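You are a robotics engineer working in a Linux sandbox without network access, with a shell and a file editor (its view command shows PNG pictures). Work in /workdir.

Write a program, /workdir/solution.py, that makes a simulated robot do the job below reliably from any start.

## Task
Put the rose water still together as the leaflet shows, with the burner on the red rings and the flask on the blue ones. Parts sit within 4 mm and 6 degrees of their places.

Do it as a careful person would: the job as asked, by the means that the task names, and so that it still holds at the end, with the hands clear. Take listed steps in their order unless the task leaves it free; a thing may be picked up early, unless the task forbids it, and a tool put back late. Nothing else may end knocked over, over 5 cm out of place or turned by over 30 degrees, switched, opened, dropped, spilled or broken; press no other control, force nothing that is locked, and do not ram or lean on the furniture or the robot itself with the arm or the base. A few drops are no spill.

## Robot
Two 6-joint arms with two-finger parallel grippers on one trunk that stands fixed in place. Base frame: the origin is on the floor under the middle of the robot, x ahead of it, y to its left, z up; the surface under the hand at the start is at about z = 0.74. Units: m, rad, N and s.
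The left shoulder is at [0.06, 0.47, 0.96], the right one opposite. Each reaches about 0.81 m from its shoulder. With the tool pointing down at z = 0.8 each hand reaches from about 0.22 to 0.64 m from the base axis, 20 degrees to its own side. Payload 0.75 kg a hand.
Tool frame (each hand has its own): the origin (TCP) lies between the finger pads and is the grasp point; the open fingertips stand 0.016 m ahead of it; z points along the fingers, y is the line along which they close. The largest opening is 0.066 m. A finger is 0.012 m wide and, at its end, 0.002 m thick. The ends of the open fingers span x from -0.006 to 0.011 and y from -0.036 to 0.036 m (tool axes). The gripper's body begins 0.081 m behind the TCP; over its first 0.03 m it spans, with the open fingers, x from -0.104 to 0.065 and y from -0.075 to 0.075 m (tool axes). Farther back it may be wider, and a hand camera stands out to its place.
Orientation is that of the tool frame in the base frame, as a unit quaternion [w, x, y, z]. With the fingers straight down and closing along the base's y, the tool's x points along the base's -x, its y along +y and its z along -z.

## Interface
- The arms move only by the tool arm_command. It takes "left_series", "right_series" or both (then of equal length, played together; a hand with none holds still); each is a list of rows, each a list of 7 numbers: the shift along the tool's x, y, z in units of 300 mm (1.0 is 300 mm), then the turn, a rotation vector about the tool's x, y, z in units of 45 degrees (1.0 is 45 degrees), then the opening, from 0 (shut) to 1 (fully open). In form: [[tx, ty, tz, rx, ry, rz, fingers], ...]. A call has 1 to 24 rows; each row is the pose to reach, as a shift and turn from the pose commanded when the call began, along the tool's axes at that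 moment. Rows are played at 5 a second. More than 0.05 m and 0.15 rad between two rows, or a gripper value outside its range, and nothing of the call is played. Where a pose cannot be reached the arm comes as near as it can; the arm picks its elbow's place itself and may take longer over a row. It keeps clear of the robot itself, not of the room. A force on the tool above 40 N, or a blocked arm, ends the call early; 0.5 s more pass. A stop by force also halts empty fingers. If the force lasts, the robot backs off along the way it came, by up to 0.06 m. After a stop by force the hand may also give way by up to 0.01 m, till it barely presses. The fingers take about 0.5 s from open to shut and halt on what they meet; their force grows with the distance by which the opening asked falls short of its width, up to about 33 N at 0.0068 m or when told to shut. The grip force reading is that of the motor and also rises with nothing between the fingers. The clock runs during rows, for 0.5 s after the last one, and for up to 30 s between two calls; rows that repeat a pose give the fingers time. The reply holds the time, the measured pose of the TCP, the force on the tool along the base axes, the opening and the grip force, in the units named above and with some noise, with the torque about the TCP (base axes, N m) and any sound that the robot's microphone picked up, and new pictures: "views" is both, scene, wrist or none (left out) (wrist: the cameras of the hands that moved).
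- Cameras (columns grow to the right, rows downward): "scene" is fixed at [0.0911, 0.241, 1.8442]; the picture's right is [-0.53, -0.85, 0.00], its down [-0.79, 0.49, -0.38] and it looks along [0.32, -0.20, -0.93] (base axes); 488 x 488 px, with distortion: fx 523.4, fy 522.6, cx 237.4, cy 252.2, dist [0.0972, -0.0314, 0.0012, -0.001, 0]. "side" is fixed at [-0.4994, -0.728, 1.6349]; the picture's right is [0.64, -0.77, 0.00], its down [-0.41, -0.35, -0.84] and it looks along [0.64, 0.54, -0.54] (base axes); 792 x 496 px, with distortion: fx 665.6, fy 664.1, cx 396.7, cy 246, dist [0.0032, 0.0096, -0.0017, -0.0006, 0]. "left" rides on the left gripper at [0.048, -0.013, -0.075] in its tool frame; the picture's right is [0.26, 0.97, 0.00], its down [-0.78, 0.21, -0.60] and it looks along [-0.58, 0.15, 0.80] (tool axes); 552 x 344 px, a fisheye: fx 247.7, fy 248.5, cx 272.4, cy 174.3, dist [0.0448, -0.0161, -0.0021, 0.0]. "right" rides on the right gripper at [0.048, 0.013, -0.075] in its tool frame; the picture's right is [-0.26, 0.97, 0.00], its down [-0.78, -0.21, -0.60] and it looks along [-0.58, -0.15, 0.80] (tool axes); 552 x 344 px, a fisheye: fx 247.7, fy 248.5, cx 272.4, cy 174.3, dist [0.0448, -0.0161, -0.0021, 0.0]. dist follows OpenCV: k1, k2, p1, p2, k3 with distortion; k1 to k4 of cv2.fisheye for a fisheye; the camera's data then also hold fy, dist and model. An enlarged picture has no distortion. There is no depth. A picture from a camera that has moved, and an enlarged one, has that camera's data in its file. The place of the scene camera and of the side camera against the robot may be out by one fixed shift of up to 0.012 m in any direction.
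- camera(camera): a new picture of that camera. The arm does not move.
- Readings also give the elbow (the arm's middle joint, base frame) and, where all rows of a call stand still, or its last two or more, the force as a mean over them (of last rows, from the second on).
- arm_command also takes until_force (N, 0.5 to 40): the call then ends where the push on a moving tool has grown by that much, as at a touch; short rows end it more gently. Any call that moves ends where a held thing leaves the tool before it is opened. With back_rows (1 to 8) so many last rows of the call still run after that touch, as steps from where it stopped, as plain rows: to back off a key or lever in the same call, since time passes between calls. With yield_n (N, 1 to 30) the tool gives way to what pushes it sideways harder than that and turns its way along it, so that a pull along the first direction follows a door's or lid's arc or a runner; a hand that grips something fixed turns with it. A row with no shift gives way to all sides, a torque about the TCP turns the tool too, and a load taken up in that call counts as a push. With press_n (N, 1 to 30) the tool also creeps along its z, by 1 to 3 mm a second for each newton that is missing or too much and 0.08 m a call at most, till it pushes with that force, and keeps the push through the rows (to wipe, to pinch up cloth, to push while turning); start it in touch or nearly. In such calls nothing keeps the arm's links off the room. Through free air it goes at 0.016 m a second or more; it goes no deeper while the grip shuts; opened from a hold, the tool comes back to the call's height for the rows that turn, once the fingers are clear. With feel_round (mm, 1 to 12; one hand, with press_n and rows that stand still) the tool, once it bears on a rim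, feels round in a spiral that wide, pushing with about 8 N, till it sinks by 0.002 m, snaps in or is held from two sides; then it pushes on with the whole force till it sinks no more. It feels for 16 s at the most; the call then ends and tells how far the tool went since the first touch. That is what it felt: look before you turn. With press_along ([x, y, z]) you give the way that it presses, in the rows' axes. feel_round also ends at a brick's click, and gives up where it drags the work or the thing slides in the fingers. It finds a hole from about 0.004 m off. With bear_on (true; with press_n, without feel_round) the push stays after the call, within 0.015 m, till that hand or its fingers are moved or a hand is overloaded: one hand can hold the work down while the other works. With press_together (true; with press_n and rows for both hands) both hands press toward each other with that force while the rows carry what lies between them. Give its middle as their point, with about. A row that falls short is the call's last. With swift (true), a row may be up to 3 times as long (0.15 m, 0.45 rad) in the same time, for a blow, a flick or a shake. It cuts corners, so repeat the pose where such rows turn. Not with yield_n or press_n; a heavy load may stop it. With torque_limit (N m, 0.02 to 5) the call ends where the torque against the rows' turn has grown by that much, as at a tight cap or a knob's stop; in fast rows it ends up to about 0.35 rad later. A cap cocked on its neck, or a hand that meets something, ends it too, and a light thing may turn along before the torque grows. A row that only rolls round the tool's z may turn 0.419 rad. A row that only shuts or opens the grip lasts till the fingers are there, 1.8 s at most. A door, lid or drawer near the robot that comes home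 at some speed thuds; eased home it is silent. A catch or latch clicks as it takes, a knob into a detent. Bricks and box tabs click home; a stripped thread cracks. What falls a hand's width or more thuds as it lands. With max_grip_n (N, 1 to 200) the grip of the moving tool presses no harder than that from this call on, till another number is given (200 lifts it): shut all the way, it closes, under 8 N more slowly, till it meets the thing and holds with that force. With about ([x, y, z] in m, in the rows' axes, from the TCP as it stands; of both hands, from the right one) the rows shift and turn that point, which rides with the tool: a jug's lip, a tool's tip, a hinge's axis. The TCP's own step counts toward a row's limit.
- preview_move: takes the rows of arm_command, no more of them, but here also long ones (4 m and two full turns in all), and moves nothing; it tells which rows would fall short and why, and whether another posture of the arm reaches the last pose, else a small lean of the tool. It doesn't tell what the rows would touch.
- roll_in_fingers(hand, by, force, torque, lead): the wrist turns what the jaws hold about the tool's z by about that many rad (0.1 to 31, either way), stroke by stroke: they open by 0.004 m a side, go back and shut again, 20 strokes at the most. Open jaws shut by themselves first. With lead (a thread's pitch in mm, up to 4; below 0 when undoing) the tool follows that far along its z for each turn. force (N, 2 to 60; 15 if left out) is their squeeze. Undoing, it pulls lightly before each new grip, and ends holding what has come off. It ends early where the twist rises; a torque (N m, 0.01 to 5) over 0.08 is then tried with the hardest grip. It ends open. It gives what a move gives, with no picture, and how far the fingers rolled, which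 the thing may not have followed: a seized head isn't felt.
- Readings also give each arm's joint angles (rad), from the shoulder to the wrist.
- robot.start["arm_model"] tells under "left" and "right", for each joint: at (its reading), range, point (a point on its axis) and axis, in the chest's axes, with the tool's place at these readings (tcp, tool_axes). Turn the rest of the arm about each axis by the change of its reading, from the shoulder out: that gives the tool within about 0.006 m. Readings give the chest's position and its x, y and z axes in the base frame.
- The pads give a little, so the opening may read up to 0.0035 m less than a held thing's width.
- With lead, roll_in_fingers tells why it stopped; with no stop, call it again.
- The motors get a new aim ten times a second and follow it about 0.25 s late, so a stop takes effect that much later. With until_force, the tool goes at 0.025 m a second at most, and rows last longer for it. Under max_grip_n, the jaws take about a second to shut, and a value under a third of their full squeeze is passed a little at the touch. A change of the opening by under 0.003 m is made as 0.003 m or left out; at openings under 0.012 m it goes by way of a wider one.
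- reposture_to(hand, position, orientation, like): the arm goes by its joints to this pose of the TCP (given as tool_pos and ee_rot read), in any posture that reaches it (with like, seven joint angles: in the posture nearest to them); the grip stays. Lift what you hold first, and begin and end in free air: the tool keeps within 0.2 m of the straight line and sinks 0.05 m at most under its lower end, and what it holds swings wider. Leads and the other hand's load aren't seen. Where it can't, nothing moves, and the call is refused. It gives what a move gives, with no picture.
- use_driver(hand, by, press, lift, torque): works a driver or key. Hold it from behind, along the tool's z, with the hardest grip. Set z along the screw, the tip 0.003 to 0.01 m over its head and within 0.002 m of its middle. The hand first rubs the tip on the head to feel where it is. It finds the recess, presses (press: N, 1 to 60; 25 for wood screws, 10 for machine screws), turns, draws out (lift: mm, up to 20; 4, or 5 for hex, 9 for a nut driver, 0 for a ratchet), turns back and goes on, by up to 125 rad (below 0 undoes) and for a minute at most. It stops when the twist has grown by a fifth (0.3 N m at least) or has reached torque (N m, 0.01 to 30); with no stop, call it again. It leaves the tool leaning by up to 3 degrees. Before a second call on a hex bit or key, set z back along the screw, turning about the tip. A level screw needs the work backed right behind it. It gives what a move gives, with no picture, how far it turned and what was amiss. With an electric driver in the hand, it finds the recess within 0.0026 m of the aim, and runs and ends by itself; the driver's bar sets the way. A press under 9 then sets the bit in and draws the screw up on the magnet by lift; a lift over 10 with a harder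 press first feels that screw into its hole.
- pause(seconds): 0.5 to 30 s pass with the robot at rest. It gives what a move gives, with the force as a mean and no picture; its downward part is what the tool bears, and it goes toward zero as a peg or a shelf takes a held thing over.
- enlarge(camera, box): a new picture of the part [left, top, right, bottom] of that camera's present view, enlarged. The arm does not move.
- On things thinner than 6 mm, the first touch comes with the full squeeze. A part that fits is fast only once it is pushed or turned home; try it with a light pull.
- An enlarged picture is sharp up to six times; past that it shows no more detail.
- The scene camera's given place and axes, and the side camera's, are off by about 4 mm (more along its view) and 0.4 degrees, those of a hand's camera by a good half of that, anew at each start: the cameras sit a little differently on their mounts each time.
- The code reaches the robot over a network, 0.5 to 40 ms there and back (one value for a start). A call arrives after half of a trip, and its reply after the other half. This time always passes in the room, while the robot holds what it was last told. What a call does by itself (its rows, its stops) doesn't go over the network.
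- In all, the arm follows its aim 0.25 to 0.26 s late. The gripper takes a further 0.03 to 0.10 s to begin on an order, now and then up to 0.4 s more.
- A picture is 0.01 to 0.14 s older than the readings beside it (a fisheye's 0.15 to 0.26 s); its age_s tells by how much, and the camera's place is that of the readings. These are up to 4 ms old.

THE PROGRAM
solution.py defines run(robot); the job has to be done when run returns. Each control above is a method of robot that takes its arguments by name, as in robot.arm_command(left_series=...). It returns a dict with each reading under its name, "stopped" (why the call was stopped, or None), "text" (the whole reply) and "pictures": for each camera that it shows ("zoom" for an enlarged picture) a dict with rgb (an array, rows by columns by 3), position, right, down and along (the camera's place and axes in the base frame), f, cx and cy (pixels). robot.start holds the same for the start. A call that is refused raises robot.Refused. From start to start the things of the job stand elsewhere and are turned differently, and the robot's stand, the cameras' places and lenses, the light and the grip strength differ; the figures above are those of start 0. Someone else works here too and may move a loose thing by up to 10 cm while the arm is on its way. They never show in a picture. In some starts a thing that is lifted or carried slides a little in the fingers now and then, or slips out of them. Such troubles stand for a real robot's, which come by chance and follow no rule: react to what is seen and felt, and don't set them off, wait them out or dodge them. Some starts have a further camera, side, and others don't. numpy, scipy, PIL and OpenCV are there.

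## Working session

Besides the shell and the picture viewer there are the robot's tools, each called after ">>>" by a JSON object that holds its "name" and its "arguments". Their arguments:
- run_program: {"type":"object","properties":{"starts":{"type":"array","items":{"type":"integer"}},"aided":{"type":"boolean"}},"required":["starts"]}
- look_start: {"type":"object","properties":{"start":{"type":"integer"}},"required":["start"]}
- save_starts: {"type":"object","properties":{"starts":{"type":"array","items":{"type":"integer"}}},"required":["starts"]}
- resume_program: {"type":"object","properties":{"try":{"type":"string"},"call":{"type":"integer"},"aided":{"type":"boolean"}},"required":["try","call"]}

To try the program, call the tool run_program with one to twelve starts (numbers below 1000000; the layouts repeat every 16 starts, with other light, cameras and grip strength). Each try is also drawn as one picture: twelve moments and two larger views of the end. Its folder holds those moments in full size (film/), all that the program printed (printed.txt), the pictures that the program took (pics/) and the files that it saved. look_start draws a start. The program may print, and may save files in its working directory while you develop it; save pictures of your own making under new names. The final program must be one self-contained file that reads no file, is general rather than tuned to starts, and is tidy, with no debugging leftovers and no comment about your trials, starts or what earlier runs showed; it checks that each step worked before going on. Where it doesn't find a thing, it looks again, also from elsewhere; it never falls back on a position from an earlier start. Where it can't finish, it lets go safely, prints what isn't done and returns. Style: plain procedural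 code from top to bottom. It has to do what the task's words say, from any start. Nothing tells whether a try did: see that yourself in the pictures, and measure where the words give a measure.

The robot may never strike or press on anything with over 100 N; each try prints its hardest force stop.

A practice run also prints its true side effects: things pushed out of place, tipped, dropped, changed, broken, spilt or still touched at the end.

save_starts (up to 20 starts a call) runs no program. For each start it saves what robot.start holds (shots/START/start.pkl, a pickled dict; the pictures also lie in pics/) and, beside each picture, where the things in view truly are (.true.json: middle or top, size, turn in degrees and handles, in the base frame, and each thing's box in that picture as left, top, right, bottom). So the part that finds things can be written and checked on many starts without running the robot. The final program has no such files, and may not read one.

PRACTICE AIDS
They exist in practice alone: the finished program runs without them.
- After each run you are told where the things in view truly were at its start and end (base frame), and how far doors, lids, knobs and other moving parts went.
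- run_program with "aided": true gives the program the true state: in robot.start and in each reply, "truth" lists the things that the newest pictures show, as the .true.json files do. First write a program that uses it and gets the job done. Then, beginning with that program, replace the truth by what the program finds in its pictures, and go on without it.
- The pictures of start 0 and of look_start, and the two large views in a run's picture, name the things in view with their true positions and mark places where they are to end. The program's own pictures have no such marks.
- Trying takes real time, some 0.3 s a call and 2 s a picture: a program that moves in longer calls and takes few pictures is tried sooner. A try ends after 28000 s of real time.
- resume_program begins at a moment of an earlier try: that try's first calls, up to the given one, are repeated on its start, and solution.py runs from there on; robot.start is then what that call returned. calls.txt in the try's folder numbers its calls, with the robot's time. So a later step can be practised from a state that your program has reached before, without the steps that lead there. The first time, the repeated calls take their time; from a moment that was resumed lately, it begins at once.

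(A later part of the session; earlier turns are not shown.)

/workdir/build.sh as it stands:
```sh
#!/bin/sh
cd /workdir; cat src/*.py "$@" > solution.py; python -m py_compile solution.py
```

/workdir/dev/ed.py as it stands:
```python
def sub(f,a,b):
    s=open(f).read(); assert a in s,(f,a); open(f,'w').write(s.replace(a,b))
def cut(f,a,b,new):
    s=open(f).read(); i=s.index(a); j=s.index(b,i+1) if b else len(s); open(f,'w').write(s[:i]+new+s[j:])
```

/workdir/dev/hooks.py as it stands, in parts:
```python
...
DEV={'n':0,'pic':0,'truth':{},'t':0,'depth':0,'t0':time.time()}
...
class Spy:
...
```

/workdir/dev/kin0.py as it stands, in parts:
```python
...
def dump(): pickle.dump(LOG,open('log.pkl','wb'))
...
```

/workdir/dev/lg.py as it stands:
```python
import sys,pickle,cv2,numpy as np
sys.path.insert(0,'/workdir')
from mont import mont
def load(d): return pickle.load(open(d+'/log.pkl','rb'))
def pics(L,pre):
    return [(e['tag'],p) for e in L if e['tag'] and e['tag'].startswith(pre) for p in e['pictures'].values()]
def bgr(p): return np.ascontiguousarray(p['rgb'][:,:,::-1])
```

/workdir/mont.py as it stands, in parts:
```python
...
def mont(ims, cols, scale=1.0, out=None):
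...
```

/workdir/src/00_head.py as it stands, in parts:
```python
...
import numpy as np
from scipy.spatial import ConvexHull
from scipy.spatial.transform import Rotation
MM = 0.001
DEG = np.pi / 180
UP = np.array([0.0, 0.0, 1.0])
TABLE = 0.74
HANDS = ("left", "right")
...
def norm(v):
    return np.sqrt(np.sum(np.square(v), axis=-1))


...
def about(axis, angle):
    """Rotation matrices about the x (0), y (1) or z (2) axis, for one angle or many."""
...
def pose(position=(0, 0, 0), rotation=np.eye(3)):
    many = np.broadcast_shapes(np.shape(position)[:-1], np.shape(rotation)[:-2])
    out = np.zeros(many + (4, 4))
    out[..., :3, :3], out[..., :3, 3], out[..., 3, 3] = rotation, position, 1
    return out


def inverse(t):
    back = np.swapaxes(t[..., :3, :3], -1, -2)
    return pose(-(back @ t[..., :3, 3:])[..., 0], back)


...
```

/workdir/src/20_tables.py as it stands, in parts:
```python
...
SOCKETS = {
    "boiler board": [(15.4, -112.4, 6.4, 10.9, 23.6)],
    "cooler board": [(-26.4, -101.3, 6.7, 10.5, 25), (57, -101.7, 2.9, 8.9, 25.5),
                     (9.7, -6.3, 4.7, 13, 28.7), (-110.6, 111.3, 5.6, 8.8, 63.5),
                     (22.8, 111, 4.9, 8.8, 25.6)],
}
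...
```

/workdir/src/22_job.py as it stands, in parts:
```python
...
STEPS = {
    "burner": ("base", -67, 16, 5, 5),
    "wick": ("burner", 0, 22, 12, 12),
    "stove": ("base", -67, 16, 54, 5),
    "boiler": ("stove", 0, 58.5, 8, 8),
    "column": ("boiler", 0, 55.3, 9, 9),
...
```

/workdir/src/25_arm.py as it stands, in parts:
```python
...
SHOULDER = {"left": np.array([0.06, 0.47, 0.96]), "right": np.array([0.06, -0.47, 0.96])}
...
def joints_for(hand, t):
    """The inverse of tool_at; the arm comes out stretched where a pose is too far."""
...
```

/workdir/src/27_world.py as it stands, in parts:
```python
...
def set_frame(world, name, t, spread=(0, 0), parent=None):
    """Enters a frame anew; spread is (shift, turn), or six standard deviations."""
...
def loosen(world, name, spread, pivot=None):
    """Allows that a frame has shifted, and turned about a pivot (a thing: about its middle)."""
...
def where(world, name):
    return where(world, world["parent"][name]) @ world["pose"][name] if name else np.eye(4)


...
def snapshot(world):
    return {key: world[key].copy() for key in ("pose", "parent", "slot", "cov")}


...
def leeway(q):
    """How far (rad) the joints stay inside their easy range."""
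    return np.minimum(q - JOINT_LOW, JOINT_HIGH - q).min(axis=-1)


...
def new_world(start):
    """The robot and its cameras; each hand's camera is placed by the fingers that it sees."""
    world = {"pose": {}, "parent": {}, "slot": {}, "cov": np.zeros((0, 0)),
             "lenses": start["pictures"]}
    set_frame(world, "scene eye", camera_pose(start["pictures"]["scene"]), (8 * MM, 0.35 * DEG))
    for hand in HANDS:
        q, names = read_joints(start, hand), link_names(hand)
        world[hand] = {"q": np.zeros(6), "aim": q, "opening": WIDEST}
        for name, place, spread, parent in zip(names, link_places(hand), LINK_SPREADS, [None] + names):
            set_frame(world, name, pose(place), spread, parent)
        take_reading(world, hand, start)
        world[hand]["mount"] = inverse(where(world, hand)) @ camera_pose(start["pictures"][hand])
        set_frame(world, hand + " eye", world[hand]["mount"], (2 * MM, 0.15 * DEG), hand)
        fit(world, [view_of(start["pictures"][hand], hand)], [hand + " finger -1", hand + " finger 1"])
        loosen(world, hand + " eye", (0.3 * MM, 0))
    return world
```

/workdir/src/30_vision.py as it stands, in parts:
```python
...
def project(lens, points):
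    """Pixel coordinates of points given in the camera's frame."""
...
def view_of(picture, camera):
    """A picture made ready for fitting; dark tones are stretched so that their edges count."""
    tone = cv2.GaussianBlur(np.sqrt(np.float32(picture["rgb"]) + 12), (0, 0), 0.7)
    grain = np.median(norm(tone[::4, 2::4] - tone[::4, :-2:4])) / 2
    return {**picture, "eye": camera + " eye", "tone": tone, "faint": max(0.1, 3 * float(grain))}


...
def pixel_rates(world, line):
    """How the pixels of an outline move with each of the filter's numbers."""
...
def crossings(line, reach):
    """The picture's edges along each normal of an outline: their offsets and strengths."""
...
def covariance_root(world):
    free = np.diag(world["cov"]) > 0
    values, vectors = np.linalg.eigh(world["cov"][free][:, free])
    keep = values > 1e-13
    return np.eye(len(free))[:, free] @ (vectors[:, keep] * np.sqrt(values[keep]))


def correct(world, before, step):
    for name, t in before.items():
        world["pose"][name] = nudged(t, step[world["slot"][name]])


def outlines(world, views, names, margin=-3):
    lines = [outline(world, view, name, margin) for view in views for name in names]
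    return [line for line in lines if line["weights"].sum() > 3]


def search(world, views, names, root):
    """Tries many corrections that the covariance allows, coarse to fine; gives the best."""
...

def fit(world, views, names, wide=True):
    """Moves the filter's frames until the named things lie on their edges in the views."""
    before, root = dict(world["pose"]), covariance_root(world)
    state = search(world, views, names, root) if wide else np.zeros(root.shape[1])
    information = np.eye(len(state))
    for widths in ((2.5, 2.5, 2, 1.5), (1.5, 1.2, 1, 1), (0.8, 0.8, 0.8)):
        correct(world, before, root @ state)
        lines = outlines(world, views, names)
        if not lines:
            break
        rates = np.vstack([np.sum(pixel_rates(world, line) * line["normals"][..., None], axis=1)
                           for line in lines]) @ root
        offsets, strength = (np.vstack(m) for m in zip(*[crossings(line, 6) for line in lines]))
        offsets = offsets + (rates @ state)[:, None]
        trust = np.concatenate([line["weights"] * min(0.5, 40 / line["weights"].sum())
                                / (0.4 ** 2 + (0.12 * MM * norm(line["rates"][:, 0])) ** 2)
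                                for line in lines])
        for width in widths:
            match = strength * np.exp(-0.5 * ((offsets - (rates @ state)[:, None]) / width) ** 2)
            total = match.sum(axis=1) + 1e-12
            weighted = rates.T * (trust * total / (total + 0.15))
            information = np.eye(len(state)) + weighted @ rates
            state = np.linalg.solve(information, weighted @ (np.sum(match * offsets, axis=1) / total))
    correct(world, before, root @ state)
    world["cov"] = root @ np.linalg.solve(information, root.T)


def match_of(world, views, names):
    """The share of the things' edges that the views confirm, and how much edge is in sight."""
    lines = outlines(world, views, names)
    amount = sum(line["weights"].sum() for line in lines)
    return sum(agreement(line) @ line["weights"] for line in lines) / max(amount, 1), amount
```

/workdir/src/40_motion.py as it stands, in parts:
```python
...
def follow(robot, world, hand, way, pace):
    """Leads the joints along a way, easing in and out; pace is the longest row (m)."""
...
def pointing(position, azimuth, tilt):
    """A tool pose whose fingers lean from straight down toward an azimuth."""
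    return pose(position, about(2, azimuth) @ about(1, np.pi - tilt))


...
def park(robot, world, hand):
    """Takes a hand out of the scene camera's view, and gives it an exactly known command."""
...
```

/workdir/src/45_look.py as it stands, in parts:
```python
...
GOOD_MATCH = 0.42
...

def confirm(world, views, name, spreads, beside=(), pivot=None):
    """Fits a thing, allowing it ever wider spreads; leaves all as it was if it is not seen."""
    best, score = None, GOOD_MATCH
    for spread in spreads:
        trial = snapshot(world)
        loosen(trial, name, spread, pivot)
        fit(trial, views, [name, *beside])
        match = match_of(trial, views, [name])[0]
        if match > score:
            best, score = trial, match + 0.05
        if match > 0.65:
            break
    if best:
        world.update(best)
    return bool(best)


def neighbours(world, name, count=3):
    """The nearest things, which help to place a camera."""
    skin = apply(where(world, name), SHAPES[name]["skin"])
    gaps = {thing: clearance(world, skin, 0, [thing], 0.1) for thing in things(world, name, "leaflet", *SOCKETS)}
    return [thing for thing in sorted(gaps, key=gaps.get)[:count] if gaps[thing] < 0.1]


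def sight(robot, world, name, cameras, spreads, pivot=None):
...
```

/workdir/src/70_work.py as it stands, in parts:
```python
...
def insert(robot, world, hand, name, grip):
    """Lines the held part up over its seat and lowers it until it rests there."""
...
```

View /workdir/v/a.png

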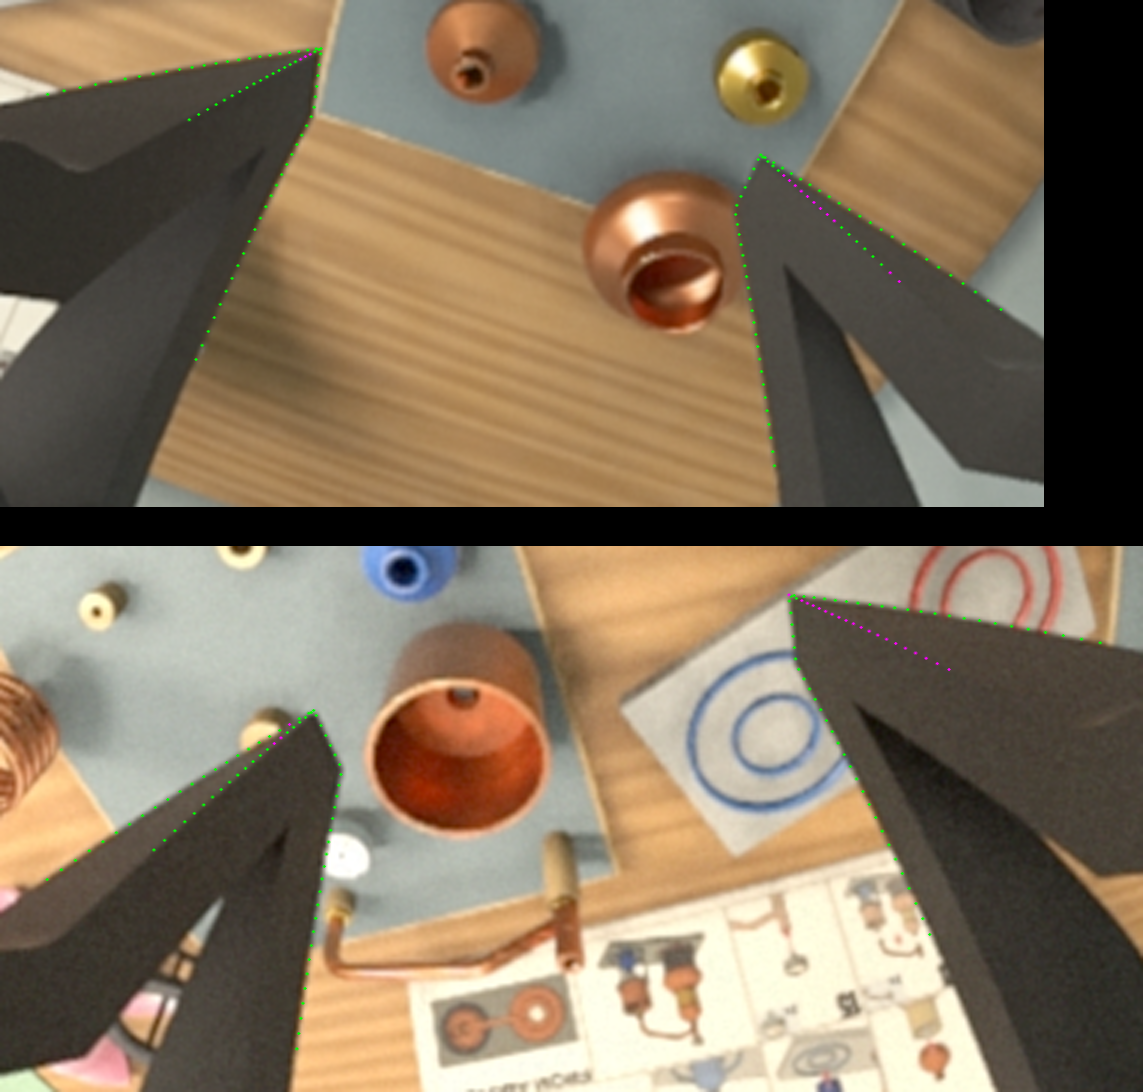

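```bash
cd /workdir && python - <<'E'
import sys; sys.path.insert(0,'dev')
from ed import *
sub('src/27_world.py','(2 * MM, 0.15 * DEG), hand)','(2.5 * MM, 0.15 * DEG), hand)')
sub('src/00_head.py','from scipy.spatial import ConvexHull','from scipy.linalg import block_diag\nfrom scipy.spatial import ConvexHull')
cut('src/30_vision.py','def fit(','def match_of','''def flaws(line):
    """The ways in which a whole outline may be off, as no shape or lens is exact: shift and size."""
    spokes = line["pixels"] - line["pixels"].mean(axis=0)
    growth = np.sum(spokes * line["normals"], axis=1) / norm(spokes).mean()
    error = (1.2 if line["name"] in SOCKETS else 0.2) * MM * norm(line["rates"][:, 0]).mean()
    return np.c_[line["normals"], growth] * np.hypot(0.35, error)


def fit(world, views, names):
    """Moves the filter's frames until the named things lie on their edges in the views."""
    before, root = dict(world["pose"]), covariance_root(world)
    state = search(world, views, names, root)
    count, doubt = len(state), np.eye(len(state))
    for widths in ((2.5, 2.5, 2, 1.5), (1.5, 1.2, 1, 1), (0.8, 0.8, 0.8)):
        correct(world, before, root @ state[:count])
        lines = outlines(world, views, names)
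        if not lines:
            break
        rates = np.vstack([np.sum(pixel_rates(world, line) * line["normals"][..., None], axis=1)
                           for line in lines])
        rates = np.hstack([rates @ root, block_diag(*map(flaws, lines))])
        state = np.r_[state[:count], np.zeros(3 * len(lines))]
        offsets, strength = (np.vstack(m) for m in zip(*[crossings(line, 6) for line in lines]))
        offsets = offsets + (rates @ state)[:, None]
        trust = np.concatenate([line["weights"] * min(0.5, 40 / line["weights"].sum())
                                / (0.4 ** 2 + (0.12 * MM * norm(line["rates"][:, 0])) ** 2)
                                for line in lines])
        for width in widths:
            match = strength * np.exp(-0.5 * ((offsets - (rates @ state)[:, None]) / width) ** 2)
            total = match.sum(axis=1) + 1e-12
            weighted = rates.T * (trust * total / (total + 0.15))
            doubt = np.linalg.inv(np.eye(len(state)) + weighted @ rates)
            state = doubt @ (weighted @ (np.sum(match * offsets, axis=1) / total))
    correct(world, before, root @ state[:count])
    world["cov"] = root @ doubt[:count, :count] @ root.T


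''')
cut('src/45_look.py','def confirm(','def neighbours','''def confirm(world, views, name, spreads, beside=(), pivot=None):
    """Fits a thing, allowing it ever wider spreads; leaves all as it was if it is not seen."""
    best, score = None, 0
    for attempt, spread in enumerate(spreads):
        trial = snapshot(world)
        loosen(trial, name, spread, pivot)
        for frame in [*beside, *[world["parent"][view["eye"]] for view in views]]:
            if frame in STEPS or frame in HANDS:
                loosen(trial, frame, attempt * np.array([1.5 * MM, 0.007]))
        fit(trial, views, [name, *beside])
        if match_of(trial, views[:1], [name])[0] < GOOD_MATCH:
            continue
        matches, amounts = np.array([match_of(trial, [view], [thing])
                                     for view in views for thing in (name, *beside)]).T
        if np.average(matches, weights=np.sqrt(amounts)) > score:
            best, score = trial, np.average(matches, weights=np.sqrt(amounts)) + 0.03
        if matches[amounts > 25].min(initial=1) > 0.55:
            break
    if best:
        world.update(best)
    return bool(best)


''')
open('src/50_survey.py','w').write('''# ---------------------------------------------------------------- finding things

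AREA = np.array([(0.12, -0.72), (1.0, 0.68)])
GRAIN = 0.8 * MM


def top_view(robot, world, camera):
    """A camera's enlarged pictures of the table, joined into one view straight down."""
    eye, lens = where(world, camera + " eye"), world["lenses"][camera]
    down = pose(eye[:3, 3], about(0, np.pi))
    set_frame(world, camera + " top eye", inverse(eye) @ down, parent=camera + " eye")
    xs, ys = np.arange(*AREA[:, 0], GRAIN), np.arange(*AREA[::-1, 1], -GRAIN)
    top = {"f": (eye[2, 3] - TABLE) / GRAIN, "cx": (eye[0, 3] - xs[0]) / GRAIN + 0.5,
           "cy": (ys[0] - eye[1, 3]) / GRAIN + 0.5, "rgb": np.zeros((len(ys), len(xs), 3), np.uint8)}
    to_eye = inverse(eye)[:3] @ [[GRAIN, 0, xs[0]], [0, -GRAIN, ys[0]], [0, 0, TABLE], [0, 0, 1]]
    spots = np.mgrid[50:len(xs) - 50:20, 50:len(ys) - 50:20, 1:2].reshape(3, -1).T @ to_eye.T
    pixels, size = project(lens, spots[spots[:, 2] > 0.7 * norm(spots)]), lens["rgb"].shape[1::-1]
    pixels = pixels[np.all((pixels > 0) & (pixels < size), axis=1)]
    first = pixels.min(axis=0)
    for cell in np.unique((pixels - first) // 136, axis=0):
        x, y = (int(value) for value in np.clip(first + cell * 136 - 8, 0, np.subtract(size, 152)))
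        tile = robot.enlarge(camera=camera, box=[x, y, x + 152, y + 152])["pictures"]["zoom"]
        to_tile = [[tile["f"], 0, tile["cx"] - 0.5], [0, tile.get("fy", tile["f"]), tile["cy"] - 0.5], UP]
        cv2.warpPerspective(tile["rgb"], to_tile @ to_eye, (len(xs), len(ys)), top["rgb"],
                            cv2.INTER_LINEAR | cv2.WARP_INVERSE_MAP, cv2.BORDER_TRANSPARENT)
    return view_of(top, camera + " top")


''')
E
cat > dev/e9.py <<'E'
def run(robot):
    robot=Spy(robot); world=new_world(robot.start)
    for h in HANDS: park(robot,world,h)
    V={'scene':top_view(robot,world,'scene')}; W={'scene':snapshot(world)}
    for h in HANDS:
        s=np.sign(SHOULDER[h][1]); q=joints_for(h,pointing((.36,.27*s,1.1),-.3*s,0)); print(leeway(q))
        follow(robot,world,h,np.linspace(world[h]['q'],q,30),.035); V[h]=top_view(robot,world,h); W[h]=snapshot(world)
    for v in V.values(): del v['tone']
    pickle.dump((V,W,DEV['truth']),open('top.pkl','wb'))
E
./build.sh dev/hooks.py dev/e9.py; cat > dev/t.py <<'E'
from vz import *
for z in (1.04,1.07,1.1,1.14):
  for t in (-.2,0): print(z,t,joints_for('left',pointing((.36,.27,z),-.3,t)))
E
python dev/t.py
```

```text
1.04 -0.2 [-0.56  0.13  1.48 -0.05  1.72 -0.26]
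1.04 0 [-0.59  0.01  1.63  0.    1.5  -0.29]
1.07 -0.2 [-0.56  0.13  1.38 -0.05  1.82 -0.27]
1.07 0 [-0.59  0.    1.53  0.    1.6  -0.29]
1.1 -0.2 [-0.56  0.15  1.27 -0.05  1.92 -0.27]
1.1 0 [-0.59  0.01  1.42  0.    1.71 -0.29]
1.14 -0.2 [-0.56  0.18  1.08 -0.06  2.07 -0.28]
1.14 0 [-0.59  0.04  1.25  0.    1.85 -0.29]
```

>>> {"name": "run_program", "arguments": {"starts": [99], "aided": true}}

```text
start 99: the program ran to its end; ended at 13 s after 25 calls; force stops 0; side effects: none; picture: runs/020_start99/film.png
truly, at the start (base frame, m): still base middle [0.539, 0.042, 0.751], turned -91.0 degrees; spirit burner middle [0.384, 0.254, 0.767], turned -91.0 degrees; wick holder middle [0.33, 0.247, 0.755], turned -7.0 degrees; stove ring middle [0.402, 0.466, 0.783], turned -151.0 degrees; copper boiler middle [0.559, 0.476, 0.782], turned 140.0 degrees; brass column middle [0.574, 0.361, 0.776], turned 6.0 degrees; petal basket middle [0.462, 0.321, 0.777], turned -174.0 degrees; onion dome middle [0.579, 0.277, 0.779], turned -91.0 degrees; blue flask middle [0.361, -0.155, 0.775], turned -11.0 degrees; small funnel middle [0.335, -0.237, 0.757], turned 133.0 degrees; tripod middle [0.476, -0.278, 0.795], turned -10.0 degrees; cooling bucket middle [0.366, -0.058, 0.775], turned -148.0 degrees; cooling coil middle [0.384, -0.476, 0.771], turned 1.0 degrees; swan neck pipe middle [0.6, -0.219, 0.797], turned -90.0 degrees; thermometer middle [0.706, -0.314, 0.755], turned 33.0 degrees; cooler board middle [0.488, -0.262, 0.771], turned -90.0 degrees
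truly, at the end (base frame, m): still base middle [0.539, 0.042, 0.751], turned -91.0 degrees; spirit burner middle [0.384, 0.254, 0.767], turned -91.0 degrees; wick holder middle [0.33, 0.247, 0.755], turned -7.0 degrees; stove ring middle [0.402, 0.466, 0.783], turned -151.0 degrees; copper boiler middle [0.559, 0.476, 0.782], turned 140.0 degrees; brass column middle [0.574, 0.361, 0.776], turned 6.0 degrees; petal basket middle [0.462, 0.321, 0.777], turned -174.0 degrees; onion dome middle [0.579, 0.277, 0.779], turned -91.0 degrees; blue flask middle [0.361, -0.155, 0.775], turned -11.0 degrees; small funnel middle [0.335, -0.237, 0.757], turned 133.0 degrees; tripod middle [0.476, -0.278, 0.795], turned -10.0 degrees; cooling bucket middle [0.366, -0.058, 0.775], turned -148.0 degrees; cooling coil middle [0.384, -0.476, 0.771], turned 1.0 degrees; swan neck pipe middle [0.6, -0.219, 0.797], turned -90.0 degrees; thermometer middle [0.706, -0.314, 0.755], turned 33.0 degrees; cooler board middle [0.488, -0.262, 0.771], turned -90.0 degrees
0.39388577168714733
0.39388577168714733
```

```bash
cd /workdir && cat > dev/t.py <<'E'
from vz import *
V,W,T=pickle.load(open('runs/020_start99/top.pkl','rb')); print(len(T))
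mont([bgr(v) for v in V.values()],3,.45,'v/a.png')
E
python dev/t.py
```

```text
17
```

View /workdir/v/a.png

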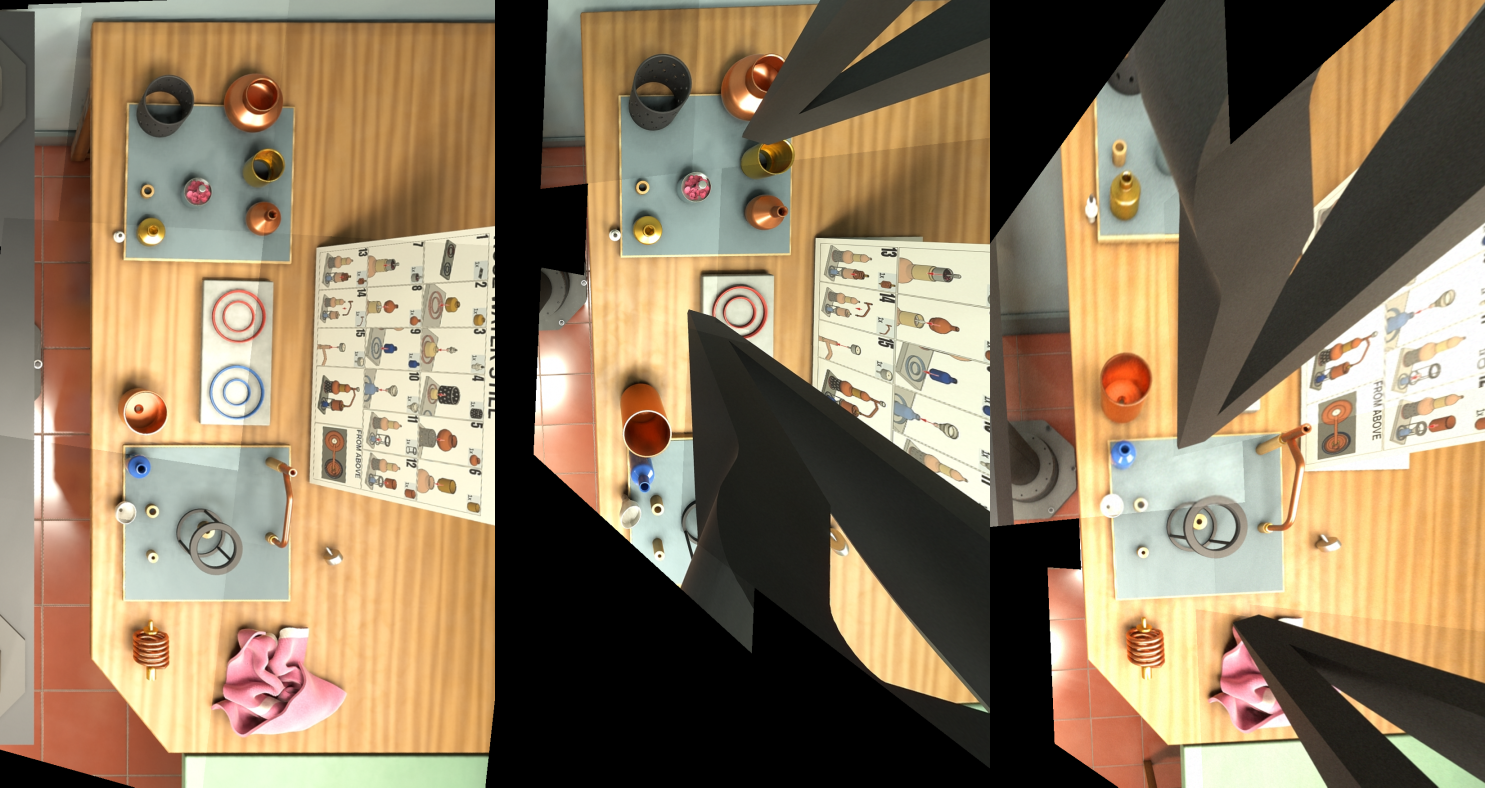

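```bash
cd /workdir; python - <<'E'
import sys; sys.path.insert(0,'dev')
from ed import *
sub('src/50_survey.py','''    top = {"f": (eye[2, 3] - TABLE) / GRAIN, "cx": (eye[0, 3] - xs[0]) / GRAIN + 0.5,
           "cy": (ys[0] - eye[1, 3]) / GRAIN + 0.5, "rgb": np.zeros((len(ys), len(xs), 3), np.uint8)}
''','')
cut('src/50_survey.py','    first = pixels.min',None,'''    first, total = pixels.min(axis=0), np.zeros((len(ys), len(xs), 4), np.float32)
    for cell in np.unique((pixels - first) // 132, axis=0):
        x, y = (int(value) for value in np.clip(first + cell * 132 - 10, 0, np.subtract(size, 152)))
        tile = robot.enlarge(camera=camera, box=[x, y, x + 152, y + 152])["pictures"]["zoom"]
        to_tile = [[tile["f"], 0, tile["cx"] - 0.5], [0, tile.get("fy", tile["f"]), tile["cy"] - 0.5], UP]
        fade = np.outer(*map(np.bartlett, tile["rgb"].shape[:2]))[..., None]
        total += cv2.warpPerspective(np.float32(np.dstack([tile["rgb"] * fade, fade])), to_tile @ to_eye,
                                     (len(xs), len(ys)), flags=cv2.INTER_LINEAR | cv2.WARP_INVERSE_MAP)
    return view_of({"rgb": np.uint8(total[..., :3] / (total[..., 3:] + 1e-9)),
                    "f": (eye[2, 3] - TABLE) / GRAIN, "cx": (eye[0, 3] - xs[0]) / GRAIN + 0.5,
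                    "cy": (ys[0] - eye[1, 3]) / GRAIN + 0.5}, camera + " top")


''')
sub('src/50_survey.py','(0.12, -0.72), (1.0, 0.68)','(0.14, -0.68), (1.0, 0.66)')
sub('dev/e9.py',"; print(leeway(q))","")
E
./build.sh dev/hooks.py dev/e9.py
```

```text
(no output)
```

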